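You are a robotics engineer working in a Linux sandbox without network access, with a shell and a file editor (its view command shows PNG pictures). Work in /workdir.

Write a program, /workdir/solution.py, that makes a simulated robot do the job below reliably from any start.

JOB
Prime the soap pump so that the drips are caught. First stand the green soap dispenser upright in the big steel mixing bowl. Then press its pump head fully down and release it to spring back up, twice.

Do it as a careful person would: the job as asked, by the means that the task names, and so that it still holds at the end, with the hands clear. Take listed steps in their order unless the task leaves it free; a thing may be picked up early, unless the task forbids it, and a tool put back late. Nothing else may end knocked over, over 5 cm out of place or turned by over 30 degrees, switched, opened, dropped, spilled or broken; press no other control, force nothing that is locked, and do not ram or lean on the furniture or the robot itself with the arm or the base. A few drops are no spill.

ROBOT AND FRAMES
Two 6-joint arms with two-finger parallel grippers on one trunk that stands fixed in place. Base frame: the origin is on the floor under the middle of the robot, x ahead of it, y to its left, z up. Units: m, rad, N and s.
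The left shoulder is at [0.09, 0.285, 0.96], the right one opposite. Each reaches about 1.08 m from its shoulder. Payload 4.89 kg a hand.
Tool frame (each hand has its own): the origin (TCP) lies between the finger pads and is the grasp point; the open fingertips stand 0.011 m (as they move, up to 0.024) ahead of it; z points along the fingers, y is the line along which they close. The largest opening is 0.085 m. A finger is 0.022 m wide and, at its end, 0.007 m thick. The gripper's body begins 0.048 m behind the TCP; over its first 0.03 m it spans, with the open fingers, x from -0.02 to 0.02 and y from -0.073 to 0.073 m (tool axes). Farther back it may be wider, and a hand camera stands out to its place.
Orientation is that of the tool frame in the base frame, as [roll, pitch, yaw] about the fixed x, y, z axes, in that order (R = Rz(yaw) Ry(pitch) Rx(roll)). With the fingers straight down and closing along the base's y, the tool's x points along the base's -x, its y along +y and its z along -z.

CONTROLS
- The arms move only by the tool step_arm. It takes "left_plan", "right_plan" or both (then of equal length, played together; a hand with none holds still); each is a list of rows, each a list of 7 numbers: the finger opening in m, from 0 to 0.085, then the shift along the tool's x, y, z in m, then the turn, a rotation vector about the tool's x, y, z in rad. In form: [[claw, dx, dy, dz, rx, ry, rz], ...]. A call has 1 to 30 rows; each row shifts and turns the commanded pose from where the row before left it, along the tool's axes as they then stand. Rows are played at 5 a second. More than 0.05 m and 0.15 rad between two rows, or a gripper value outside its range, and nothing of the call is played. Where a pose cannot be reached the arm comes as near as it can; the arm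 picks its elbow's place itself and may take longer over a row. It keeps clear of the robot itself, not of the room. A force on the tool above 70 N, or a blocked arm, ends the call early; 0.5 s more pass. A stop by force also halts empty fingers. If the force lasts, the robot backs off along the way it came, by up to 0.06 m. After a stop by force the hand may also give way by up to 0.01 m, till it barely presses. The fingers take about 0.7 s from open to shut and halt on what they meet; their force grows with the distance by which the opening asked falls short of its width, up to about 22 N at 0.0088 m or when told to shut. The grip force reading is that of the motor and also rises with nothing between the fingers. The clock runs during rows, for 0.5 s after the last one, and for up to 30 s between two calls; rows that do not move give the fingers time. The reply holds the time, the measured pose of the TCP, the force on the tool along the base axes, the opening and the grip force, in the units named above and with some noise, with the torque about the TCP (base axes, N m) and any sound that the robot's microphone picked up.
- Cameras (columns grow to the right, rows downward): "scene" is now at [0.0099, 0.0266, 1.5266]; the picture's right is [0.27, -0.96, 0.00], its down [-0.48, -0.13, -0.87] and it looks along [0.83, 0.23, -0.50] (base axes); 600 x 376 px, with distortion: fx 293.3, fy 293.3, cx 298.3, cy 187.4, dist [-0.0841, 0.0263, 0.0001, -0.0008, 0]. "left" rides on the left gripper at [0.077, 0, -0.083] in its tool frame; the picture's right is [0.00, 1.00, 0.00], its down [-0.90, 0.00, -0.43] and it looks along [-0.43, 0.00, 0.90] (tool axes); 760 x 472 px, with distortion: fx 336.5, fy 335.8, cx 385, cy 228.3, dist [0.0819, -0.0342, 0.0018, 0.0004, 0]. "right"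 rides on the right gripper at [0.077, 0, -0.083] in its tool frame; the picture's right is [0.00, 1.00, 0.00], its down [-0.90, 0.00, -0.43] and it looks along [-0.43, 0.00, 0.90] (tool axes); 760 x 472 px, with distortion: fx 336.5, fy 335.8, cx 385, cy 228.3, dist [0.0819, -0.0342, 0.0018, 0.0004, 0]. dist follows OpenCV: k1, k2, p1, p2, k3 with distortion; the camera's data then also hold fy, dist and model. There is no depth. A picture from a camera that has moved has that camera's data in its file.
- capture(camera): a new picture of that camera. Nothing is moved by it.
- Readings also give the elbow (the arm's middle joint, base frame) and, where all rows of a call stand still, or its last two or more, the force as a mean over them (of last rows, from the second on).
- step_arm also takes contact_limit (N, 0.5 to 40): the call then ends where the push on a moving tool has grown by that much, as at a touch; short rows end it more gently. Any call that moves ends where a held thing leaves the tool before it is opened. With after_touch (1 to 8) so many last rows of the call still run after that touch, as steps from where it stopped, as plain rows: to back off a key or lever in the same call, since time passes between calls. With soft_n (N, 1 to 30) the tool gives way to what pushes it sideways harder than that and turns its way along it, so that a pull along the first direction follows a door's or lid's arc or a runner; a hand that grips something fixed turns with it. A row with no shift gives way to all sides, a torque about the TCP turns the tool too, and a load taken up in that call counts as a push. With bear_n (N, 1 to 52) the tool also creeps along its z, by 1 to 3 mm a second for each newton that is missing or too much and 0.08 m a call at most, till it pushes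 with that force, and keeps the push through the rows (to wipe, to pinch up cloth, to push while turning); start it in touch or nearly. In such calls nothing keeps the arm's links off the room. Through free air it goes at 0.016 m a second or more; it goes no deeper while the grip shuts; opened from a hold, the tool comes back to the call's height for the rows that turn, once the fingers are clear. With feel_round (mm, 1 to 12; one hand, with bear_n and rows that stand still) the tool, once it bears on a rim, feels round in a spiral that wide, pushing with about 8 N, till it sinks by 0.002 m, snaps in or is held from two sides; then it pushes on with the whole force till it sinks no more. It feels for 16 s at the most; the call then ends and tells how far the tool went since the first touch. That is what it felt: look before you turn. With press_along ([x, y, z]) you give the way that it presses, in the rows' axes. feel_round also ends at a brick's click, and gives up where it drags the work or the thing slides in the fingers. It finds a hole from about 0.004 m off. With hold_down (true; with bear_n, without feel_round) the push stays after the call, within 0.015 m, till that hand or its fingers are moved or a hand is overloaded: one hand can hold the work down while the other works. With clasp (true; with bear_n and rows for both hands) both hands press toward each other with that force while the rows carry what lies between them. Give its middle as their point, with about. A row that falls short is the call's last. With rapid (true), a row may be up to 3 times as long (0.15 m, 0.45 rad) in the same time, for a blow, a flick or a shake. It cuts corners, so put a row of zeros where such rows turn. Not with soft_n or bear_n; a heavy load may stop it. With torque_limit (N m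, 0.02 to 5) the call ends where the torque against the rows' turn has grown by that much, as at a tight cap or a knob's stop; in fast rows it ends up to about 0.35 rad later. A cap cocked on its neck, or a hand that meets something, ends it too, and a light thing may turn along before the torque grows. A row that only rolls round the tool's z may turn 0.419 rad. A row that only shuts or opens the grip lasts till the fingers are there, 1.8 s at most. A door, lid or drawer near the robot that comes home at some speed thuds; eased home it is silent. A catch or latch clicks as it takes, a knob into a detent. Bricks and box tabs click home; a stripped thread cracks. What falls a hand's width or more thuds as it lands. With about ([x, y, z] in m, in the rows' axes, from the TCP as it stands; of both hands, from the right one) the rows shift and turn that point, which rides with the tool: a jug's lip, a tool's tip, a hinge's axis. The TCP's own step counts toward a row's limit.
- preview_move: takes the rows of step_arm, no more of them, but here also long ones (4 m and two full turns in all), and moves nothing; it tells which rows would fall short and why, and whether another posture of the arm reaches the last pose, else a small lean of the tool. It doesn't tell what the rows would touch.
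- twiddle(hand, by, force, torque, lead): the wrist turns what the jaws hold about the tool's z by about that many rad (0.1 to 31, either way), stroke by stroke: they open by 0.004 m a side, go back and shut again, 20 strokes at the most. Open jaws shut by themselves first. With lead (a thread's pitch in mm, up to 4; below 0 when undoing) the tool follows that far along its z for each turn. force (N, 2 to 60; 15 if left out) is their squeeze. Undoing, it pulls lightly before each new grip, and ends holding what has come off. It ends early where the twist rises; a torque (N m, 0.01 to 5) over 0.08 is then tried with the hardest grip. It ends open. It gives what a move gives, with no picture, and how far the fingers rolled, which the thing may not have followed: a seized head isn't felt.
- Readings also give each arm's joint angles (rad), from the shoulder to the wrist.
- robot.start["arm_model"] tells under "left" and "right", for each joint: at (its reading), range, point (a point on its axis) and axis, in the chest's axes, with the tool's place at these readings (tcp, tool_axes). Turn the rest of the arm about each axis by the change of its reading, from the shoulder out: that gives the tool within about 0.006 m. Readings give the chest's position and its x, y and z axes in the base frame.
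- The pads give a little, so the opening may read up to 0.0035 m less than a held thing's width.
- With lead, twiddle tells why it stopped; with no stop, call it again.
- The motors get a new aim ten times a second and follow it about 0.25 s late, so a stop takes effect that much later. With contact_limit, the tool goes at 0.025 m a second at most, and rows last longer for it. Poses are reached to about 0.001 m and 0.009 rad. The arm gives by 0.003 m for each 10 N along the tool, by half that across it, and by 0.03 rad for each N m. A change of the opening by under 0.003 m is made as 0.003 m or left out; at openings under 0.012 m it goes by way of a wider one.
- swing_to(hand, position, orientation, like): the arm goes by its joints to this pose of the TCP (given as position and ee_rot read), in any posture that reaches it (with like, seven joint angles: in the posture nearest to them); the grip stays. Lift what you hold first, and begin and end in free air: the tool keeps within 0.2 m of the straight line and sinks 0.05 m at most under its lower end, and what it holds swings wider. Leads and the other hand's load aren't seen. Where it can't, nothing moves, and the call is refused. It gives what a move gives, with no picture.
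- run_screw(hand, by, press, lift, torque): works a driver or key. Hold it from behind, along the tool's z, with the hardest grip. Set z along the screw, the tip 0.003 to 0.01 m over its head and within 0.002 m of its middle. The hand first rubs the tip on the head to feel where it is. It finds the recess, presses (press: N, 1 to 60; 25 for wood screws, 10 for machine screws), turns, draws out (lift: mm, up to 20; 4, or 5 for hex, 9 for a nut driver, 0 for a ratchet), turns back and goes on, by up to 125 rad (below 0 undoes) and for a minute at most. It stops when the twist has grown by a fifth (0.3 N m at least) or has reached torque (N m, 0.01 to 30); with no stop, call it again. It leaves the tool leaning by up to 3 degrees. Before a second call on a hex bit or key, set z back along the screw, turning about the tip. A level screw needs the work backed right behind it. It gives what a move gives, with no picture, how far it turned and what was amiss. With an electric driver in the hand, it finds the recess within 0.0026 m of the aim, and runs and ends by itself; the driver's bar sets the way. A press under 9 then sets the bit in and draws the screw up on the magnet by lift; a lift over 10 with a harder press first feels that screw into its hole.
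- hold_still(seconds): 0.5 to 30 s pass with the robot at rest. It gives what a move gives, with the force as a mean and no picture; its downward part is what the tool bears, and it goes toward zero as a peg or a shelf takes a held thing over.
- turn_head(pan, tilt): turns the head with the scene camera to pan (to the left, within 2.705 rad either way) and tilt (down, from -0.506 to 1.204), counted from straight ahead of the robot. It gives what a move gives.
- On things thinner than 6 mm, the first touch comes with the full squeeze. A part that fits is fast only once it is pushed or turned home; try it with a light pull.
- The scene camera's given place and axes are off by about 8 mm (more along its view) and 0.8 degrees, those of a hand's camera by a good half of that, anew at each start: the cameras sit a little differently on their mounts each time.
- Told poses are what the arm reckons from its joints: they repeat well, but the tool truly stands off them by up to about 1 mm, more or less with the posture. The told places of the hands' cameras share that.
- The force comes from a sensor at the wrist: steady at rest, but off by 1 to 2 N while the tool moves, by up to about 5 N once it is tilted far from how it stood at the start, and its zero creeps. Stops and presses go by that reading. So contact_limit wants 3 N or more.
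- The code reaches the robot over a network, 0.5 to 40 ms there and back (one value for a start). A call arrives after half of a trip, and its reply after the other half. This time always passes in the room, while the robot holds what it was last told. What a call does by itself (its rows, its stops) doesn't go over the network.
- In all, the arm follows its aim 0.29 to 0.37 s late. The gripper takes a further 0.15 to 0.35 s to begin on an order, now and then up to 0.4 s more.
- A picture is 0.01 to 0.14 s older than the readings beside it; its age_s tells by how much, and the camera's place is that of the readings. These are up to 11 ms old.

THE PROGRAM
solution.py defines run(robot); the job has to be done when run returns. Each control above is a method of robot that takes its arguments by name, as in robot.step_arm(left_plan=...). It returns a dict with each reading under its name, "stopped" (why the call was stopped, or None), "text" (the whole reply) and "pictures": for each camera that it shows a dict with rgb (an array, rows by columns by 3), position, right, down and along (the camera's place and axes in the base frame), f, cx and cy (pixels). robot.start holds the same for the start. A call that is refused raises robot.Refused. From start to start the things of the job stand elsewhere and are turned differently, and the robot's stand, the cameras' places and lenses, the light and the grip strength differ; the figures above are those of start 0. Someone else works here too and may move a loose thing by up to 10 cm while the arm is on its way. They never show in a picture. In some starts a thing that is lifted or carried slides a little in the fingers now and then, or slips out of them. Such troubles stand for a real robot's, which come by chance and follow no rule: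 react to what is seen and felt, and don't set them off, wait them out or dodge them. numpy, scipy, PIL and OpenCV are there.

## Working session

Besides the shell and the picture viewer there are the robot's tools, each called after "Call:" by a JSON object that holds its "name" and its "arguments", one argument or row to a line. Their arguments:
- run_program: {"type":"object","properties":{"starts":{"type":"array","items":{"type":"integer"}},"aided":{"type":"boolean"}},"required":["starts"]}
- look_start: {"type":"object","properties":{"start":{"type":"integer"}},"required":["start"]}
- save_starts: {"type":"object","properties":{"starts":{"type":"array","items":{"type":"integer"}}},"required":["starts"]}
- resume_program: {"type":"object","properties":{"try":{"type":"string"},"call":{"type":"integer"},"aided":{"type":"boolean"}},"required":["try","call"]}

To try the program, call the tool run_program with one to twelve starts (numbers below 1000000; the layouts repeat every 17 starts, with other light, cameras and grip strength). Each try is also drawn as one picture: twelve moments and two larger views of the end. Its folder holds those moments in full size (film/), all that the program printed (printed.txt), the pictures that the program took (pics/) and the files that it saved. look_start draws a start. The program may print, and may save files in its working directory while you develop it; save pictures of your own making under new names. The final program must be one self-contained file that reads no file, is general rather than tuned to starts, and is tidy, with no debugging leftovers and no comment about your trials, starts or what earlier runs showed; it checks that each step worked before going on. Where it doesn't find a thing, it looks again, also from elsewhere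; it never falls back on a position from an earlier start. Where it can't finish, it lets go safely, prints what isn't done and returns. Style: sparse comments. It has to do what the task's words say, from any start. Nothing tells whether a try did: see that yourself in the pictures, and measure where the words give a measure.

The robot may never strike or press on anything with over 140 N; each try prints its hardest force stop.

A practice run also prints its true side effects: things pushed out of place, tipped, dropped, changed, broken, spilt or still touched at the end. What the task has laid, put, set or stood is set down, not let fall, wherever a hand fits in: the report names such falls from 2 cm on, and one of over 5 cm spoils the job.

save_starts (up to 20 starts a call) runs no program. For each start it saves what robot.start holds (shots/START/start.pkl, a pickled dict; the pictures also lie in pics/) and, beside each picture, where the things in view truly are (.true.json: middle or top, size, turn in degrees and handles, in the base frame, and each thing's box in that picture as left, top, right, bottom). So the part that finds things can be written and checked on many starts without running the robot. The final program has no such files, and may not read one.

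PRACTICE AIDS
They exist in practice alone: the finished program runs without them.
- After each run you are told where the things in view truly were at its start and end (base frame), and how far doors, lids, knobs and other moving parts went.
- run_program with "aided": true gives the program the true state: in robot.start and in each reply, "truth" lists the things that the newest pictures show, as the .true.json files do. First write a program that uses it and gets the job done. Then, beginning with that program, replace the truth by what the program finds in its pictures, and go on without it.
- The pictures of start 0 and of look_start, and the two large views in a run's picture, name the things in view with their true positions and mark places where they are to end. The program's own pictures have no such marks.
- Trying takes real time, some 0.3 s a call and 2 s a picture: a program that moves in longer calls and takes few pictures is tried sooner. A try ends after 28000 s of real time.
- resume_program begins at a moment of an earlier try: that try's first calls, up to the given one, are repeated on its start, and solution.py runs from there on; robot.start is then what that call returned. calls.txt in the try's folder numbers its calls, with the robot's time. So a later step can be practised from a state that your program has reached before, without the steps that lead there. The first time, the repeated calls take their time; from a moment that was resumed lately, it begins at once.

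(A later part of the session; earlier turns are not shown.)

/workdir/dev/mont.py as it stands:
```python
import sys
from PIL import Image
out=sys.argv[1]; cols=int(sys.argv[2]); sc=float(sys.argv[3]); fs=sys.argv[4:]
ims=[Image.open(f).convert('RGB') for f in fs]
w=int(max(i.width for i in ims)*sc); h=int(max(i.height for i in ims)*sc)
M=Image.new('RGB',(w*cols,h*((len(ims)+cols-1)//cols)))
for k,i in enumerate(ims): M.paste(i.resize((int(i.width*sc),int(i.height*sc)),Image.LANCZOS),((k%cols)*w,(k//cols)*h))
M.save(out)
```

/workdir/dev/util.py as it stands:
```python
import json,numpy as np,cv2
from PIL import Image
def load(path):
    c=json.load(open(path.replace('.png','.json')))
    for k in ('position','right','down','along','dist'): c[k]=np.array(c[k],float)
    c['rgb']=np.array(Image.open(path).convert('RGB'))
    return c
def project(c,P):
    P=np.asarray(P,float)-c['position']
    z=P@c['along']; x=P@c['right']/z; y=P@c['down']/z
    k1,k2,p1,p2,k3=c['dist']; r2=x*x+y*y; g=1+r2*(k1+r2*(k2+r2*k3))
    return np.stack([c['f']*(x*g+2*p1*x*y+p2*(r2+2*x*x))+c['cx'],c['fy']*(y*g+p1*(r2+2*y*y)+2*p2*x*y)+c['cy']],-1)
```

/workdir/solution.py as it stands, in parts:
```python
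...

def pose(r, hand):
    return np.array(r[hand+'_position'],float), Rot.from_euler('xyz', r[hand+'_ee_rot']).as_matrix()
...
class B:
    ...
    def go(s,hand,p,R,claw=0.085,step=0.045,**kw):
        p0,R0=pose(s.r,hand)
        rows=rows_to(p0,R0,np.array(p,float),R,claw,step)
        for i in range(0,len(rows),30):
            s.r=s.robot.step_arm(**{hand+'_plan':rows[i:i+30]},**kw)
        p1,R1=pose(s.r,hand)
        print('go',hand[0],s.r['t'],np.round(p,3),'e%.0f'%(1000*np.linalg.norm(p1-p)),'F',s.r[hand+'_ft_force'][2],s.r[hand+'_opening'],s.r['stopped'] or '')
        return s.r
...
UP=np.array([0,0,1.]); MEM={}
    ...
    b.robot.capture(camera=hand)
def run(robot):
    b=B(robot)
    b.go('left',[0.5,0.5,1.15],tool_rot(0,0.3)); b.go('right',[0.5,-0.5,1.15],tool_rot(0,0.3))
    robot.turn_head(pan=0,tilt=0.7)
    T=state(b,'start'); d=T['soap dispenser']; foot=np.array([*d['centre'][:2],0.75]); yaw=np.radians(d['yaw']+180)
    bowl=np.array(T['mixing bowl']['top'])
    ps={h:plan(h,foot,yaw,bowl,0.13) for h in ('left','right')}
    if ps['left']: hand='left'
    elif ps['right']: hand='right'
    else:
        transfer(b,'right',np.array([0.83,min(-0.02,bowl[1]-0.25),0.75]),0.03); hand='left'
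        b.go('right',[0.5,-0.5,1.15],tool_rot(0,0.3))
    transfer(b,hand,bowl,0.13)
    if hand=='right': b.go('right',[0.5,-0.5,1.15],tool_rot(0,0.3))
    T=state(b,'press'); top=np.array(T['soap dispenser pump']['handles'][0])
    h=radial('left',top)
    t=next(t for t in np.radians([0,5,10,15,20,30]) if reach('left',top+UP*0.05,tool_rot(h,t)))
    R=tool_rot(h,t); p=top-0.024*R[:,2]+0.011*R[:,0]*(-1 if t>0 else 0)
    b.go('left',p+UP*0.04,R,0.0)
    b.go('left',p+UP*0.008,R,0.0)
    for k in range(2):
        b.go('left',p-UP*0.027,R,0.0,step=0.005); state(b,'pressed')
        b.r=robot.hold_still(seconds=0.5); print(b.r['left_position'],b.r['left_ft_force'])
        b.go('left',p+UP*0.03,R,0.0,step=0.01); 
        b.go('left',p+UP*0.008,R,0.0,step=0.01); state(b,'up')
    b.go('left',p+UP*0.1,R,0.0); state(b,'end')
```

Call:
{"name": "run_program", "arguments": {
  "starts": [16,3,12],
  "aided": true
}}

```text
start 16: the program ran to its end; ended at 44 s after 46 calls; force stops 0; side effects: none; picture: runs/006_start16/film.png
truly, at the start (base frame, m): soap dispenser middle [0.754, -0.197, 0.818], turned -97.0 degrees; mixing bowl top [0.761, 0.255, 0.754], turned 10.0 degrees; soap dispenser pump middle [0.755, -0.187, 0.908], slid to -0.0 (shut 0.0, open 0.013); steel mixing bowl middle [0.761, 0.255, 0.802], turned 10.0 degrees
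truly, at the end (base frame, m): soap dispenser middle [0.761, 0.254, 0.822], turned -10.0 degrees; soap dispenser pump middle [0.751, 0.256, 0.912], slid to -0.0 (shut 0.0, open 0.013); steel mixing bowl middle [0.761, 0.255, 0.802], turned 10.0 degrees; plastic bowl middle [1.115, 0.296, 0.78], turned -90.0 degrees
truly, parts that move: soap dispenser pump slides from 0 (shut) to 13 (open) mm: -0 at the start, -0 to 13 on the way, -0 at the end
go l 2.3 [0.5  0.5  1.15] e1 F 0.5 0.0851 
go r 4.2 [ 0.5  -0.5   1.15] e0 F -0.6 0.0851 
   start [0.754, -0.197, 0.818] -97.0 0 -0.0 [0.761, 0.255, 0.754]
   before [0.754, -0.197, 0.818] -97.0 0 -0.0 [0.761, 0.255, 0.754]
plan left [ 20. -97. -10.]
go l 9.4 [ 0.759 -0.16   0.977] e2 F -0.1 0.0851 
   pre [0.754, -0.197, 0.818] -97.0 0 -0.0 [0.761, 0.255, 0.754]
go l 10.3 [ 0.758 -0.167  0.958] e1 F 0.2 0.0851 
go l 12.0 [ 0.754 -0.194  0.883] e1 F 0.3 0.0851 
go l 13.5 [ 0.754 -0.194  0.883] e1 F 0.1 0.0308 
grip 25.1
   gripped [0.754, -0.197, 0.819] -97.0 0 -0.0 [0.761, 0.255, 0.754]
go l 14.6 [ 0.754 -0.194  0.913] e0 F -3.4 0.0308 
   lifted [0.754, -0.196, 0.848] -97.0 0 -0.0 [0.761, 0.255, 0.754]
go l 17.0 [ 0.754 -0.194  1.013] e1 F -3.1 0.0308 
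   high [0.754, -0.197, 0.948] -97.0 0 -0.0 [0.761, 0.255, 0.754]
go l 20.8 [0.758 0.255 1.017] e2 F -2.1 0.0308 
   over [0.763, 0.255, 0.953] -10.0 0 -0.0 [0.761, 0.255, 0.754]
go l 23.6 [0.758 0.255 0.912] e1 F -1.9 0.0308 
   low [0.762, 0.255, 0.846] -10.0 0 -0.0 [0.761, 0.255, 0.754]
go l 25.8 [0.758 0.255 0.877] e11 F -1.1 0.0308 stopped in row 9 (left hand): the force on the tool changed by as much as was asked; the commanded pose now lies on the row's line, as far along as the tool got
   down [0.761, 0.255, 0.823] -10.0 0 -0.0 [0.761, 0.255, 0.754]
go l 27.3 [0.758 0.255 0.888] e0 F 0.7 0.0851 
   open [0.76, 0.254, 0.822] -10.0 0 -0.0 [0.761, 0.255, 0.754]
go l 28.6 [0.724 0.261 0.982] e0 F 0.2 0.0851 
   away [0.76, 0.254, 0.822] -10.0 0 -0.0 [0.761, 0.255, 0.754]
   press [0.76, 0.254, 0.822] -10.0 0 -0.0 [0.761, 0.255, 0.754]
go l 30.6 [0.76  0.254 0.983] e1 F -0.6 0.0 
go l 31.5 [0.76  0.254 0.951] e1 F -0.1 0.0 
go l 33.8 [0.76  0.254 0.916] e14 F 28.4 0.0 
   pressed [0.761, 0.254, 0.822] -10.0 0 0.013 [0.761, 0.255, 0.754]
[0.7609, 0.2535, 0.9295] [-3.8, 0.2, 27.2]
go l 36.5 [0.76  0.254 0.973] e13 F -0.5 0.0 
go l 37.3 [0.76  0.254 0.951] e1 F -0.2 0.0 
   up [0.761, 0.254, 0.822] -10.0 0 -0.0 [0.761, 0.255, 0.754]
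go l 39.4 [0.76  0.254 0.916] e14 F 25.8 0.0 
   pressed [0.761, 0.254, 0.822] -10.0 0 0.013 [0.761, 0.255, 0.754]
[0.7604, 0.2538, 0.9296] [-2.9, 0.0, 25.9]
go l 42.0 [0.76  0.254 0.973] e14 F -0.5 0.0 
go l 42.9 [0.76  0.254 0.951] e1 F -0.1 0.0 
   up [0.761, 0.254, 0.822] -10.0 0 -0.0 [0.761, 0.255, 0.754]
go l 44.2 [0.76  0.254 1.043] e1 F -0.9 0.0 
   end [0.761, 0.254, 0.822] -10.0 0 -0.0 [0.761, 0.255, 0.754]

start 3: the program ran to its end; ended at 62 s after 70 calls; force stops 0; side effects: none; picture: runs/006_start3/film.png
truly, at the start (base frame, m): soap dispenser middle [0.935, -0.263, 0.818], turned -157.0 degrees; mixing bowl top [0.849, 0.26, 0.754], turned -44.0 degrees; soap dispenser pump middle [0.944, -0.259, 0.908], slid to -0.0 (shut 0.0, open 0.013)
truly, at the end (base frame, m): soap dispenser middle [0.849, 0.26, 0.822], turned 169.0 degrees; soap dispenser pump middle [0.858, 0.258, 0.912], slid to -0.0 (shut 0.0, open 0.013); steel mixing bowl middle [0.849, 0.26, 0.802], turned -44.0 degrees; plastic bowl middle [1.165, 0.346, 0.78], turned -90.0 degrees; three-coloured dough ball middle [1.196, 0.273, 0.777], turned -90.0 degrees
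truly, parts that move: soap dispenser pump slides from 0 (shut) to 13 (open) mm: -0 at the start, -0 to 13 on the way, -0 at the end
3 0.0851 
   open [0.839, -0.047, 0.818] -150.0 0 -0.0 [0.849, 0.26, 0.754]
go r 22.7 [ 0.798 -0.038  1.008] e1 F -0.5 0.0851 
   away [0.839, -0.047, 0.818] -150.0 0 -0.0 [0.849, 0.26, 0.754]
go r 26.0 [ 0.5  -0.5   1.15] e1 F -0.8 0.0851 
   before [0.839, -0.047, 0.818] -150.0 0 -0.0 [0.849, 0.26, 0.754]
plan left [ 20.  30. -10.]
go l 29.7 [ 0.807 -0.065  0.977] e1 F 0.0 0.0851 
   pre [0.839, -0.047, 0.818] -150.0 0 -0.0 [0.849, 0.26, 0.754]
go l 30.7 [ 0.813 -0.062  0.958] e1 F 0.9 0.0851 
go l 32.3 [ 0.837 -0.048  0.883] e1 F 0.7 0.0851 
go l 33.8 [ 0.837 -0.048  0.883] e0 F 0.8 0.0308 
grip 32.1
   gripped [0.839, -0.047, 0.819] -150.0 0 -0.0 [0.849, 0.26, 0.754]
go l 35.1 [ 0.837 -0.048  0.913] e1 F -2.1 0.0308 
   lifted [0.838, -0.048, 0.848] -150.0 0 -0.0 [0.849, 0.26, 0.754]
go l 36.7 [ 0.837 -0.048  1.013] e1 F -2.1 0.0308 
   high [0.839, -0.047, 0.948] -150.0 0 -0.0 [0.849, 0.26, 0.754]
go l 39.6 [0.846 0.26  1.017] e1 F -2.1 0.0308 
   over [0.849, 0.261, 0.953] 170.0 0 -0.0 [0.849, 0.26, 0.754]
go l 41.5 [0.846 0.26  0.912] e0 F -1.3 0.0308 
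   low [0.849, 0.26, 0.847] 170.0 0 -0.0 [0.849, 0.26, 0.754]
go l 43.8 [0.846 0.26  0.877] e10 F -1.5 0.0308 stopped in row 9 (left hand): the force on the tool changed by as much as was asked; the commanded pose now lies on the row's line, as far along as the tool got
   down [0.849, 0.26, 0.823] 169.0 0 -0.0 [0.849, 0.26, 0.754]
go l 45.5 [0.847 0.26  0.887] e1 F 0.1 0.0851 
   open [0.848, 0.26, 0.822] 169.0 0 -0.0 [0.849, 0.26, 0.754]
go l 46.8 [0.814 0.266 0.981] e0 F 0.1 0.0851 
   away [0.848, 0.26, 0.822] 169.0 0 -0.0 [0.849, 0.26, 0.754]
   press [0.848, 0.26, 0.822] 169.0 0 -0.0 [0.849, 0.26, 0.754]
go l 48.2 [0.848 0.26  0.983] e1 F 0.1 0.0 
go l 49.0 [0.848 0.26  0.951] e0 F 0.2 0.0 
go l 51.3 [0.848 0.26  0.916] e13 F 24.8 0.0 
   pressed [0.848, 0.26, 0.822] 169.0 0 0.013 [0.849, 0.26, 0.754]
[0.8481, 0.2598, 0.929] [-3.6, -0.7, 24.7]
go l 54.0 [0.848 0.26  0.973] e13 F -0.2 0.0 
go l 54.9 [0.848 0.26  0.951] e0 F 0.5 0.0 
   up [0.848, 0.26, 0.822] 169.0 0 -0.0 [0.849, 0.26, 0.754]
go l 57.0 [0.848 0.26  0.916] e13 F 22.9 0.0 
   pressed [0.848, 0.26, 0.822] 169.0 0 0.013 [0.849, 0.26, 0.754]
[0.8485, 0.26, 0.929] [-2.9, -0.5, 24.1]
go l 59.7 [0.848 0.26  0.973] e12 F 0.2 0.0 
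go l 60.6 [0.848 0.26  0.951] e1 F 0.5 0.0 
   up [0.849, 0.26, 0.822] 169.0 0 -0.0 [0.849, 0.26, 0.754]
go l 61.9 [0.848 0.26  1.043] e1 F -0.6 0.0 
   end [0.849, 0.26, 0.822] 169.0 0 -0.0 [0.849, 0.26, 0.754]

start 12: the program ran to its end; ended at 47 s after 47 calls; force stops 0; side effects: none; picture: runs/006_start12/film.png
truly, at the start (base frame, m): soap dispenser middle [0.985, -0.262, 0.818], turned -160.0 degrees; mixing bowl top [0.881, 0.041, 0.754], turned 177.0 degrees; soap dispenser pump middle [0.994, -0.259, 0.908], slid to -0.0 (shut 0.0, open 0.013)
truly, at the end (base frame, m): soap dispenser middle [0.882, 0.04, 0.822], turned -150.0 degrees; mixing bowl top [0.881, 0.041, 0.754], turned 177.0 degrees; soap dispenser pump middle [0.89, 0.045, 0.912], slid to -0.0 (shut 0.0, open 0.013); steel mixing bowl middle [0.881, 0.041, 0.802], turned 177.0 degrees
truly, parts that move: soap dispenser pump slides from 0 (shut) to 13 (open) mm: -0 at the start, -0 to 13 on the way, -0 at the end
go l 2.6 [0.5  0.5  1.15] e0 F -0.4 0.0853 
go r 4.2 [ 0.5  -0.5   1.15] e1 F 0.5 0.0853 
   start [0.985, -0.262, 0.818] -160.0 0 -0.0 [0.881, 0.041, 0.754]
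   before [0.985, -0.262, 0.818] -160.0 0 -0.0 [0.881, 0.041, 0.754]
plan right [20. 20. 30.]
go r 9.2 [ 0.95  -0.275  0.977] e1 F -0.8 0.0853 
   pre [0.985, -0.262, 0.818] -160.0 0 -0.0 [0.881, 0.041, 0.754]
go r 11.0 [ 0.957 -0.272  0.958] e1 F 0.0 0.0853 
go r 12.4 [ 0.982 -0.263  0.883] e1 F -0.2 0.0853 
go r 14.1 [ 0.982 -0.263  0.883] e0 F 0.2 0.0307 
grip 44.6
   gripped [0.985, -0.262, 0.819] -160.0 0 -0.0 [0.881, 0.041, 0.754]
go r 15.1 [ 0.982 -0.263  0.913] e1 F -3.3 0.0307 
   lifted [0.985, -0.262, 0.848] -160.0 0 -0.0 [0.881, 0.041, 0.754]
go r 16.6 [ 0.982 -0.263  1.013] e1 F -3.5 0.0307 
   high [0.985, -0.262, 0.949] -160.0 0 -0.0 [0.881, 0.041, 0.754]
go r 19.4 [0.879 0.04  1.017] e1 F -3.9 0.0307 
   over [0.882, 0.042, 0.953] -150.0 0 -0.0 [0.881, 0.041, 0.754]
go r 21.3 [0.879 0.04  0.912] e1 F -3.0 0.0307 
   low [0.881, 0.042, 0.849] -150.0 0 -0.0 [0.881, 0.041, 0.754]
go r 23.7 [0.879 0.04  0.877] e10 F -2.0 0.0307 stopped in row 10 (right hand): the force on the tool changed by as much as was asked; the commanded pose now lies on the row's line, as far along as the tool got
   down [0.882, 0.041, 0.823] -150.0 0 -0.0 [0.881, 0.041, 0.754]
go r 25.2 [0.879 0.04  0.887] e0 F 0.0 0.0853 
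   open [0.882, 0.04, 0.822] -150.0 0 -0.0 [0.881, 0.041, 0.754]
go r 26.4 [0.849 0.023 0.981] e1 F 0.3 0.0853 
   away [0.882, 0.04, 0.822] -150.0 0 -0.0 [0.881, 0.041, 0.754]
go r 30.1 [ 0.5  -0.5   1.15] e2 F -0.3 0.0853 
   press [0.882, 0.04, 0.822] -150.0 0 -0.0 [0.881, 0.041, 0.754]
go l 33.6 [0.888 0.037 0.985] e1 F -0.1 0.0 
go l 34.5 [0.888 0.037 0.953] e1 F 0.6 0.0 
go l 36.7 [0.888 0.037 0.918] e13 F 21.6 0.0 
   pressed [0.882, 0.04, 0.822] -150.0 0 0.013 [0.881, 0.041, 0.754]
[0.8886, 0.0376, 0.9304] [-0.7, 0.1, 21.7]
go l 39.4 [0.888 0.037 0.975] e14 F -0.8 0.0 
go l 40.2 [0.888 0.037 0.953] e1 F 0.1 0.0 
   up [0.882, 0.04, 0.822] -150.0 0 -0.0 [0.881, 0.041, 0.754]
go l 42.4 [0.888 0.037 0.918] e13 F 21.1 0.0 
   pressed [0.882, 0.04, 0.822] -150.0 0 0.013 [0.881, 0.041, 0.754]
[0.8883, 0.0371, 0.9305] [-1.1, 0.0, 21.0]
go l 45.1 [0.888 0.037 0.975] e14 F -0.9 0.0 
go l 45.9 [0.888 0.037 0.953] e1 F -0.1 0.0 
   up [0.882, 0.04, 0.822] -150.0 0 -0.0 [0.881, 0.041, 0.754]
go l 47.3 [0.888 0.037 1.045] e2 F -0.9 0.0 
   end [0.882, 0.04, 0.822] -150.0 0 -0.0 [0.881, 0.041, 0.754]
```

```bash
cd /workdir; python3 - <<'E'
s=open('solution.py').read()
s=s.replace("def pose(r, hand):","def print(*a):\n    open('log.txt','a').write(' '.join(str(x) for x in a)+'\\n')\ndef pose(r, hand):")
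s=s.replace("    for k in range(2):\n        b.go('left',p-UP*0.027","    for k in range(2):\n        b.go('left',p-UP*0.027")
s=s.replace("def run(robot):","def run(robot):\n    try: run2(robot)\n    except Exception as e: print('EXC',repr(e))\ndef run2(robot):")
open('solution.py','w').write(s)
E
cp solution.py dev/aided1.py
```

```text
(no output)
```

Call:
{"name": "run_program", "arguments": {
  "starts": [0,1,2,4,5,6,7,8,9,10,11,13],
  "aided": true
}}

```text
start 0: the program ran to its end; ended at 41 s after 46 calls; force stops 0; side effects: spilled 5 ml or g; mixing bowl was pushed out of place; picture: runs/007_start0/film.png
truly, at the start (base frame, m): soap dispenser middle [0.933, 0.02, 0.818], turned 95.0 degrees; mixing bowl top [0.954, 0.262, 0.754], turned 98.0 degrees; soap dispenser pump middle [0.934, 0.01, 0.908], slid to -0.0 (shut 0.0, open 0.013)
truly, at the end (base frame, m): soap dispenser middle [0.955, 0.262, 0.818], turned 170.0 degrees; mixing bowl top [0.969, 0.396, 0.754], turned 87.0 degrees; soap dispenser pump middle [0.964, 0.26, 0.908], slid to -0.0 (shut 0.0, open 0.013); steel mixing bowl middle [0.969, 0.396, 0.802], turned 87.0 degrees; plastic bowl middle [1.215, 0.246, 0.78], turned -90.0 degrees; three-coloured dough ball middle [1.246, 0.173, 0.777], turned -90.0 degrees; plain dough ball middle [1.278, 0.297, 0.776], turned -90.0 degrees; marbled dough ball middle [1.27, 0.362, 0.778], turned -90.0 degrees; cracked dough ball middle [1.324, 0.256, 0.775], turned -90.0 degrees; plain dough ball middle [1.327, 0.311, 0.775], turned -90.0 degrees
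truly, parts that move: soap dispenser pump slides from 0 (shut) to 13 (open) mm: -0 at the start, -0 to 13 on the way, -0 at the end

start 1: the program ran to its end; ended at 43 s after 46 calls; force stops 0; side effects: none; picture: runs/007_start1/film.png
truly, at the start (base frame, m): soap dispenser middle [0.78, -0.118, 0.818], turned 178.0 degrees; mixing bowl top [0.845, 0.3, 0.754], turned 93.0 degrees; soap dispenser pump middle [0.79, -0.118, 0.908], slid to -0.0 (shut 0.0, open 0.013); steel mixing bowl middle [0.845, 0.3, 0.802], turned 93.0 degrees
truly, at the end (base frame, m): soap dispenser middle [0.846, 0.3, 0.822], turned 170.0 degrees; soap dispenser pump middle [0.856, 0.298, 0.912], slid to -0.0 (shut 0.0, open 0.013); steel mixing bowl middle [0.845, 0.3, 0.802], turned 93.0 degrees; plastic bowl middle [1.165, 0.296, 0.78], turned -90.0 degrees; three-coloured dough ball middle [1.196, 0.223, 0.777], turned -90.0 degrees
truly, parts that move: soap dispenser pump slides from 0 (shut) to 13 (open) mm: -0 at the start, -0 to 13 on the way, -0 at the end

start 2: the program ran to its end; ended at 64 s after 70 calls; force stops 0; side effects: soap tipped; picture: runs/007_start2/film.png
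truly, at the start (base frame, m): soap dispenser middle [0.947, -0.163, 0.818], turned -131.0 degrees; mixing bowl top [0.854, 0.288, 0.754], turned -50.0 degrees; soap dispenser pump middle [0.953, -0.156, 0.908], slid to -0.0 (shut 0.0, open 0.013)
truly, at the end (base frame, m): soap dispenser middle [0.891, 0.163, 0.774], turned 119.0 degrees; mixing bowl top [0.893, 0.276, 0.755], turned -45.0 degrees; soap dispenser pump middle [0.974, 0.197, 0.774], slid to -0.0 (shut 0.0, open 0.013); steel mixing bowl middle [0.893, 0.277, 0.803], turned -45.0 degrees; plastic bowl middle [1.165, 0.296, 0.78], turned -90.0 degrees; three-coloured dough ball middle [1.196, 0.223, 0.777], turned -90.0 degrees; plain dough ball middle [1.229, 0.347, 0.776], turned -90.0 degrees; pink-stained dough ball middle [1.239, 0.115, 0.777], turned -90.0 degrees; plain dough ball middle [1.257, 0.168, 0.775], turned -90.0 degrees; marbled dough ball middle [1.221, 0.412, 0.778], turned -90.0 degrees; cracked dough ball middle [1.274, 0.306, 0.775], turned -90.0 degrees; blue-crossed dough ball middle [1.289, 0.22, 0.776], turned -90.0 degrees; plain dough ball middle [1.277, 0.361, 0.775], turned -90.0 degrees; red-edged dough ball middle [1.293, 0.14, 0.774], turned -90.0 degrees; red-blotched dough ball middle [1.32, 0.183, 0.774], turned -90.0 degrees; plain dough ball middle [1.328, 0.297, 0.776], turned -90.0 degrees
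truly, parts that move: soap dispenser pump slides from 0 (shut) to 13 (open) mm: -0 at the start, -0 to 0.5 on the way, -0 at the end

start 4: the program ran to its end; ended at 44 s after 46 calls; force stops 0; side effects: none; picture: runs/007_start4/film.png
truly, at the start (base frame, m): soap dispenser middle [0.807, -0.103, 0.818], turned 24.0 degrees; mixing bowl top [0.879, 0.364, 0.754], turned -90.0 degrees; soap dispenser pump middle [0.798, -0.107, 0.908], slid to -0.0 (shut 0.0, open 0.013)
truly, at the end (base frame, m): soap dispenser middle [0.878, 0.364, 0.822], turned 0.0 degrees; soap dispenser pump middle [0.868, 0.364, 0.912], slid to -0.0 (shut 0.0, open 0.013); steel mixing bowl middle [0.879, 0.364, 0.802], turned -90.0 degrees; plastic bowl middle [1.115, 0.296, 0.78], turned -90.0 degrees; marbled dough ball middle [1.171, 0.412, 0.778], turned -90.0 degrees; plain dough ball middle [1.179, 0.347, 0.776], turned -90.0 degrees; three-coloured dough ball middle [1.146, 0.223, 0.777], turned -90.0 degrees; plain dough ball middle [1.227, 0.361, 0.775], turned -90.0 degrees; cracked dough ball middle [1.224, 0.306, 0.775], turned -90.0 degrees
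truly, parts that move: soap dispenser pump slides from 0 (shut) to 13 (open) mm: -0 at the start, -0 to 13 on the way, -0 at the end

start 5: the program ran to its end; ended at 49 s after 47 calls; force stops 0; side effects: none; picture: runs/007_start5/film.png
truly, at the start (base frame, m): soap dispenser middle [0.9, -0.282, 0.818], turned 0.0 degrees; mixing bowl top [0.787, 0.188, 0.754], turned 10.0 degrees; soap dispenser pump middle [0.89, -0.282, 0.908], slid to -0.0 (shut 0.0, open 0.013); steel mixing bowl middle [0.787, 0.188, 0.802], turned 10.0 degrees
truly, at the end (base frame, m): soap dispenser middle [0.789, 0.186, 0.822], turned 48.0 degrees; mixing bowl top [0.787, 0.188, 0.754], turned 10.0 degrees; soap dispenser pump middle [0.782, 0.179, 0.912], slid to -0.0 (shut 0.0, open 0.013); steel mixing bowl middle [0.787, 0.188, 0.802], turned 10.0 degrees; plastic bowl middle [1.115, 0.296, 0.78], turned -90.0 degrees; three-coloured dough ball middle [1.146, 0.223, 0.777], turned -90.0 degrees
truly, parts that move: soap dispenser pump slides from 0 (shut) to 13 (open) mm: -0 at the start, -0 to 13 on the way, -0 at the end

start 6: the program ran to its end; ended at 63 s after 70 calls; force stops 0; side effects: none; picture: runs/007_start6/film.png
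truly, at the start (base frame, m): soap dispenser middle [0.904, -0.273, 0.818], turned -126.0 degrees; mixing bowl top [0.832, 0.287, 0.754], turned -54.0 degrees; soap dispenser pump middle [0.91, -0.265, 0.908], slid to -0.0 (shut 0.0, open 0.013)
truly, at the end (base frame, m): soap dispenser middle [0.833, 0.287, 0.822], turned 174.0 degrees; soap dispenser pump middle [0.843, 0.286, 0.912], slid to -0.0 (shut 0.0, open 0.013); steel mixing bowl middle [0.832, 0.287, 0.802], turned -54.0 degrees; plastic bowl middle [1.165, 0.296, 0.78], turned -90.0 degrees
truly, parts that move: soap dispenser pump slides from 0 (shut) to 13 (open) mm: -0 at the start, -0 to 13 on the way, -0 at the end

start 7: the program ran to its end; ended at 41 s after 46 calls; force stops 0; side effects: spilled 5 ml or g; mixing bowl was pushed out of place; picture: runs/007_start7/film.png
truly, at the start (base frame, m): soap dispenser middle [0.831, -0.059, 0.818], turned -74.0 degrees; mixing bowl top [0.813, 0.208, 0.754], turned 77.0 degrees; soap dispenser pump middle [0.828, -0.05, 0.908], slid to -0.0 (shut 0.0, open 0.013)
truly, at the end (base frame, m): soap dispenser middle [0.818, 0.209, 0.818], turned -21.0 degrees; mixing bowl top [0.805, 0.349, 0.754], turned 72.0 degrees; soap dispenser pump middle [0.808, 0.213, 0.908], slid to -0.0 (shut 0.0, open 0.013); steel mixing bowl middle [0.805, 0.349, 0.802], turned 72.0 degrees; plastic bowl middle [1.165, 0.296, 0.78], turned -90.0 degrees
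truly, parts that move: soap dispenser pump slides from 0 (shut) to 13 (open) mm: -0 at the start, -0 to 13 on the way, -0 at the end

start 8: the program ran to its end; ended at 50 s after 47 calls; force stops 0; side effects: none; picture: runs/007_start8/film.png
truly, at the start (base frame, m): soap dispenser middle [0.892, -0.326, 0.818], turned 149.0 degrees; mixing bowl top [0.859, 0.155, 0.754], turned 90.0 degrees; soap dispenser pump middle [0.9, -0.331, 0.908], slid to -0.0 (shut 0.0, open 0.013)
truly, at the end (base frame, m): soap dispenser middle [0.86, 0.154, 0.822], turned -140.0 degrees; mixing bowl top [0.859, 0.155, 0.754], turned 90.0 degrees; soap dispenser pump middle [0.868, 0.16, 0.912], slid to -0.0 (shut 0.0, open 0.013); steel mixing bowl middle [0.859, 0.155, 0.802], turned 90.0 degrees; plastic bowl middle [1.165, 0.296, 0.78], turned -90.0 degrees; three-coloured dough ball middle [1.196, 0.223, 0.777], turned -90.0 degrees
truly, parts that move: soap dispenser pump slides from 0 (shut) to 13 (open) mm: -0 at the start, -0 to 13 on the way, -0 at the end

start 9: the program ran to its end; ended at 6 s after 4 calls; force stops 0; side effects: none; picture: runs/007_start9/film.png
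truly, at the start (base frame, m): soap dispenser middle [0.952, -0.156, 0.818], turned 81.0 degrees; soap dispenser pump middle [0.95, -0.166, 0.908], slid to -0.0 (shut 0.0, open 0.013)
truly, at the end (base frame, m): soap dispenser middle [0.952, -0.156, 0.818], turned 81.0 degrees; soap dispenser pump middle [0.95, -0.166, 0.908], slid to -0.0 (shut 0.0, open 0.013)
truly, parts that move: soap dispenser pump slides from 0 (shut) to 13 (open) mm: -0 at the start, -0 to -0 on the way, -0 at the end

start 10: the program ran to its end; ended at 41 s after 46 calls; force stops 0; side effects: spilled 5 ml or g; mixing bowl was pushed out of place; picture: runs/007_start10/film.png
truly, at the start (base frame, m): soap dispenser middle [0.784, -0.188, 0.818], turned 72.0 degrees; mixing bowl top [0.847, 0.221, 0.754], turned 6.0 degrees; soap dispenser pump middle [0.781, -0.197, 0.908], slid to -0.0 (shut 0.0, open 0.013)
truly, at the end (base frame, m): soap dispenser middle [0.851, 0.22, 0.818], turned 171.0 degrees; mixing bowl top [0.867, 0.353, 0.754], turned 0.0 degrees; soap dispenser pump middle [0.861, 0.218, 0.908], slid to -0.0 (shut 0.0, open 0.013); steel mixing bowl middle [0.867, 0.353, 0.802], turned 0.0 degrees; plastic bowl middle [1.165, 0.246, 0.78], turned -90.0 degrees; three-coloured dough ball middle [1.196, 0.173, 0.777], turned -90.0 degrees
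truly, parts that move: soap dispenser pump slides from 0 (shut) to 13 (open) mm: -0 at the start, -0 to 13 on the way, -0 at the end

start 11: the program ran to its end; ended at 33 s after 31 calls; force stops 0; side effects: none; picture: runs/007_start11/film.png
truly, at the start (base frame, m): soap dispenser middle [0.837, -0.257, 0.818], turned -163.0 degrees; mixing bowl top [0.854, 0.235, 0.754], turned -50.0 degrees; soap dispenser pump middle [0.846, -0.254, 0.908], slid to -0.0 (shut 0.0, open 0.013); steel mixing bowl middle [0.854, 0.235, 0.802], turned -50.0 degrees
truly, at the end (base frame, m): soap dispenser middle [0.842, -0.254, 0.818], turned -165.0 degrees; mixing bowl top [0.854, 0.235, 0.754], turned -50.0 degrees; soap dispenser pump middle [0.852, -0.251, 0.908], slid to -0.0 (shut 0.0, open 0.013)
truly, parts that move: soap dispenser pump slides from 0 (shut) to 13 (open) mm: -0 at the start, -0 to -0 on the way, -0 at the end

start 13: the program ran to its end; ended at 48 s after 47 calls; force stops 0; side effects: none; picture: runs/007_start13/film.png
truly, at the start (base frame, m): soap dispenser middle [0.941, -0.116, 0.818], turned 11.0 degrees; mixing bowl top [0.817, 0.206, 0.754], turned 2.0 degrees; soap dispenser pump middle [0.931, -0.118, 0.908], slid to -0.0 (shut 0.0, open 0.013)
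truly, at the end (base frame, m): soap dispenser middle [0.816, 0.207, 0.822], turned 39.0 degrees; mixing bowl top [0.817, 0.206, 0.754], turned 2.0 degrees; soap dispenser pump middle [0.808, 0.201, 0.912], slid to -0.0 (shut 0.0, open 0.013); steel mixing bowl middle [0.817, 0.206, 0.802], turned 2.0 degrees; plastic bowl middle [1.165, 0.246, 0.78], turned -90.0 degrees
truly, parts that move: soap dispenser pump slides from 0 (shut) to 13 (open) mm: -0 at the start, -0 to 13 on the way, -0 at the end
```

```bash
cd /workdir; for s in 0 2 11; do echo == $s; grep -v "^\[" runs/007_start$s/log.txt | sed 's/the force on the tool.*//' | cut -c1-200 | sed -n '5,48p' | head -$([ $s = 0 ] && echo 14 || echo 44) | awk -v s=$s '(s!=2 || NR>26) && (s!=11 || NR<22)'; done
```

```text
== 0
plan left [ 40. -85. -10.]
go l 8.7 [0.927 0.089 0.958] e2 F 1.7 0.0851 
   pre [0.933, 0.02, 0.818] 95.0 0 -0.0 [0.954, 0.262, 0.754]
go l 9.6 [0.928 0.076 0.943] e1 F 1.4 0.0851 
go l 11.2 [0.933 0.025 0.882] e1 F 1.4 0.0851 
go l 13.3 [0.933 0.025 0.882] e1 F 1.3 0.0308 
grip 21.7
   gripped [0.933, 0.02, 0.819] 95.0 0 -0.0 [0.954, 0.262, 0.754]
go l 14.4 [0.933 0.025 0.912] e1 F 0.7 0.0216 
   lifted [0.933, 0.02, 0.819] 95.0 0 0.0 [0.954, 0.262, 0.754]
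go l 15.9 [0.933 0.025 1.012] e1 F -1.7 0.0216 
   high [0.933, 0.021, 0.918] 95.0 1 -0.0 [0.954, 0.262, 0.754]
go l 18.8 [0.949 0.263 1.016] e1 F -0.6 0.0216 
   over [0.957, 0.261, 0.922] 170.0 1 -0.0 [0.954, 0.262, 0.754]
== 2
go l 33.7 [ 0.829 -0.021  0.883] e1 F 0.2 0.0852 
go l 35.2 [ 0.829 -0.021  0.883] e0 F 0.3 0.0307 
grip 26.6
   gripped [0.831, -0.02, 0.819] -150.0 0 -0.0 [0.854, 0.288, 0.754]
go l 36.2 [ 0.829 -0.021  0.913] e1 F -3.9 0.0307 
   lifted [0.832, -0.019, 0.848] -149.0 1 -0.0 [0.854, 0.288, 0.754]
go l 37.9 [ 0.829 -0.021  1.013] e1 F -3.3 0.0307 
   high [0.83, -0.02, 0.949] -150.0 0 -0.0 [0.854, 0.288, 0.754]
go l 39.5 [0.851 0.288 1.017] e168 F -0.5 0.0 stopped in row 6 (left hand): the held thing left the tool; the commanded pose is now the measured one
   over [0.894, 0.177, 0.775] 139.0 90 -0.0 [0.854, 0.288, 0.754]
go l 42.1 [0.851 0.289 0.912] e1 F -0.8 0.0 
   low [0.898, 0.173, 0.774] 138.0 90 -0.0 [0.854, 0.289, 0.754]
go l 44.6 [0.851 0.289 0.877] e1 F 0.1 0.0 
   down [0.898, 0.173, 0.774] 138.0 90 -0.0 [0.854, 0.289, 0.754]
go l 46.5 [0.851 0.289 0.876] e0 F -0.1 0.0852 
   open [0.898, 0.173, 0.774] 138.0 90 -0.0 [0.854, 0.289, 0.754]
go l 47.7 [0.817 0.295 0.97 ] e1 F -0.8 0.0852 
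   away [0.898, 0.173, 0.774] 138.0 90 -0.0 [0.854, 0.289, 0.754]
== 11
plan right [40. 17. 40.]
go r 9.8 [ 0.771 -0.277  0.958] e2 F -2.4 0.0851 
   pre [0.837, -0.257, 0.818] -163.0 0 -0.0 [0.854, 0.235, 0.754]
go r 10.8 [ 0.783 -0.274  0.943] e1 F -2.3 0.0851 
go r 12.4 [ 0.832 -0.259  0.882] e1 F -1.9 0.0851 
go r 14.7 [ 0.832 -0.259  0.882] e0 F -1.6 0.0308 
grip 27.7
   gripped [0.837, -0.257, 0.819] -163.0 0 -0.0 [0.854, 0.235, 0.754]
go r 15.8 [ 0.832 -0.259  0.912] e2 F -5.3 0.0308 
   lifted [0.838, -0.256, 0.847] -163.0 1 -0.0 [0.854, 0.235, 0.754]
go r 17.2 [ 0.832 -0.259  1.012] e1 F -2.5 0.0 stopped in row 4 (right hand): the held thing left the tool; the commanded pose is now the measured one
   high [0.842, -0.254, 0.818] -165.0 0 -0.0 [0.854, 0.235, 0.754]
go r 21.2 [0.85  0.232 1.016] e0 F -2.9 0.0 
   over [0.842, -0.254, 0.818] -165.0 0 -0.0 [0.854, 0.235, 0.754]
go r 23.1 [0.85  0.232 0.911] e1 F -2.6 0.0 
   low [0.842, -0.254, 0.818] -165.0 0 -0.0 [0.854, 0.235, 0.754]
go r 25.6 [0.85  0.232 0.876] e1 F -3.4 0.0 
   down [0.842, -0.254, 0.818] -165.0 0 -0.0 [0.854, 0.235, 0.754]
go r 27.2 [0.85  0.232 0.875] e0 F -3.4 0.0851 
   open [0.842, -0.254, 0.818] -165.0 0 -0.0 [0.854, 0.235, 0.754]
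go r 28.6 [0.8   0.191 0.951] e1 F -3.2 0.0851 
```

```bash
cd /workdir; for s in 7 10; do echo == $s; grep -v "^\[" runs/007_start$s/log.txt | sed 's/the force on the tool.*//' | cut -c1-200 | sed -n '5p;10,18p'; done; grep -H -A3 "^grip\|^plan" runs/007_start*/log.txt | grep "plan\|grip \|lifted" | cut -d/ -f2- | cut -c1-90 | grep -v lifted | paste - - | sed 's/log.txt://g'; ls runs/007_start0/pics | grep left.png; python3 dev/mont.py m.png 2 0.8 $(ls runs/007_start0/pics/*left.png | sed -n '2,3p') $(ls runs/007_start1/pics/*left.png | sed -n '3,4p')
```

```text
== 7
plan left [ 20. -74. -20.]
go l 13.1 [ 0.83  -0.056  0.883] e0 F 0.8 0.0307 
grip 36.3
   gripped [0.831, -0.059, 0.819] -74.0 0 -0.0 [0.813, 0.208, 0.754]
go l 14.7 [ 0.83  -0.056  0.913] e0 F 1.1 0.0221 stopped in row 3 (left hand): the held thing left the tool; the commanded pose is now the measured one
   lifted [0.833, -0.06, 0.819] -75.0 1 0.0004 [0.813, 0.208, 0.754]
go l 16.2 [ 0.83  -0.056  1.013] e1 F -2.5 0.0221 
   high [0.833, -0.06, 0.918] -75.0 1 -0.0 [0.813, 0.208, 0.754]
go l 18.7 [0.81  0.209 1.017] e1 F -1.5 0.0221 
   over [0.815, 0.209, 0.923] -21.0 1 -0.0 [0.813, 0.208, 0.754]
== 10
plan left [  40. -108.  -10.]
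go l 13.2 [ 0.786 -0.183  0.882] e1 F 0.8 0.0308 
grip 21.7
   gripped [0.784, -0.188, 0.818] 72.0 0 -0.0 [0.847, 0.221, 0.754]
go l 14.4 [ 0.786 -0.183  0.912] e1 F 0.7 0.022 
   lifted [0.784, -0.191, 0.819] 73.0 1 0.0001 [0.847, 0.221, 0.754]
go l 15.8 [ 0.786 -0.183  1.012] e13 F -2.7 0.022 
   high [0.784, -0.19, 0.905] 73.0 1 -0.0 [0.847, 0.221, 0.754]
go l 19.4 [0.842 0.222 1.016] e1 F -3.1 0.022 
   over [0.85, 0.22, 0.922] 171.0 1 -0.0 [0.847, 0.221, 0.754]
007_start0/plan left [ 40. -85. -10.]	007_start0/grip 21.7
007_start1/plan left [ 20.  -2. -10.]	007_start1/grip 31.9
007_start10/plan left [  40. -108.  -10.]	007_start10/grip 21.7
007_start11/plan right [40. 17. 40.]	007_start11/grip 27.7
007_start13/plan right [30. 11. 40.]	007_start13/grip 31.8
007_start2/plan right [20. 49. 30.]	007_start2/grip 26.7
007_start2/plan left [ 20.  30. -10.]	007_start2/grip 26.6
007_start4/plan left [20. 24.  0.]	007_start4/grip 30.7
007_start5/plan right [20.  0. 40.]	007_start5/grip 29.7
007_start6/plan right [20. 54. 30.]	007_start6/grip 42.8
007_start6/plan left [ 20.  33. -10.]	007_start6/grip 42.7
007_start7/plan left [ 20. -74. -20.]	007_start7/grip 36.3
007_start8/plan right [ 30. -31.  40.]	007_start8/grip 42.5
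000_left.png
010_left.png
015_left.png
020_left.png
029_left.png
```

View /workdir/m.png

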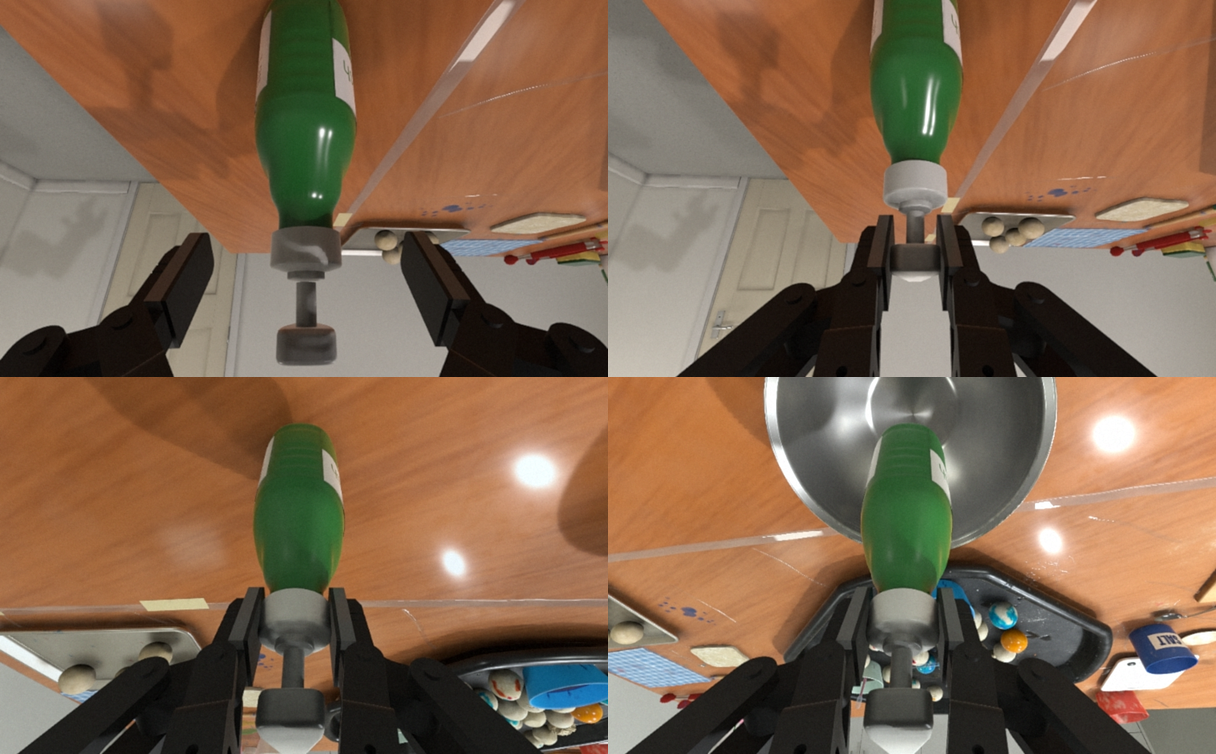

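```bash
cd /workdir; cat > dev/fing.py <<'E'
import sys,pickle; sys.path.insert(0,'dev')
from util import *
from base import pose
tiles=[]
for s in (0,3,13,15):
    d=pickle.load(open(f'shots/{s}/start.pkl','rb')); h='right'
    c=d['pictures'][h]; p,R=pose(d,h)
    print(s,c['f'],c['fy'],c['cx'],c['cy'],c['dist'],np.round((c['position']-p)@R,4),np.round(c['along']@R,4))
    S=4; im=cv2.resize(np.clip((c['rgb']/255.)**0.6*255,0,255).astype(np.uint8),None,fx=S,fy=S,interpolation=cv2.INTER_CUBIC)
    for sg in (-1,1):
        P=np.array([[x,sg*y,z] for x in (-.011,.011) for y in (.0425,.0495) for z in (.011,-.0265)])
        for u in project(c,p+P@R.T): cv2.circle(im,tuple(((u+0.5)*S).astype(int)),3,(255,0,0),-1)
    tiles.append(np.hstack([im[270*S:430*S,190*S:300*S],im[270*S:430*S,480*S:590*S]]))
Image.fromarray(np.vstack([np.hstack(tiles[:2]),np.hstack(tiles[2:])])).resize((1320,960)).save('m.png')
E
python3 dev/fing.py
```

```text
0 336.5 335.8 385.0 228.3 [ 0.0819 -0.0342  0.0018  0.0004  0.    ] [ 0.077  -0.0001 -0.0846] [-0.4319  0.002   0.9019]
3 336.5 335.8 385.0 228.3 [ 0.0819 -0.0342  0.0018  0.0004  0.    ] [ 0.0766 -0.0001 -0.0846] [-4.303e-01  7.000e-04  9.027e-01]
13 336.5 335.8 385.0 228.3 [ 0.0819 -0.0342  0.0018  0.0004  0.    ] [ 0.0767 -0.0003 -0.085 ] [-0.4315  0.0014  0.9021]
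15 336.5 335.8 385.0 228.3 [ 0.0819 -0.0342  0.0018  0.0004  0.    ] [ 0.077   0.0001 -0.0848] [-4.307e-01  2.000e-04  9.025e-01]
```

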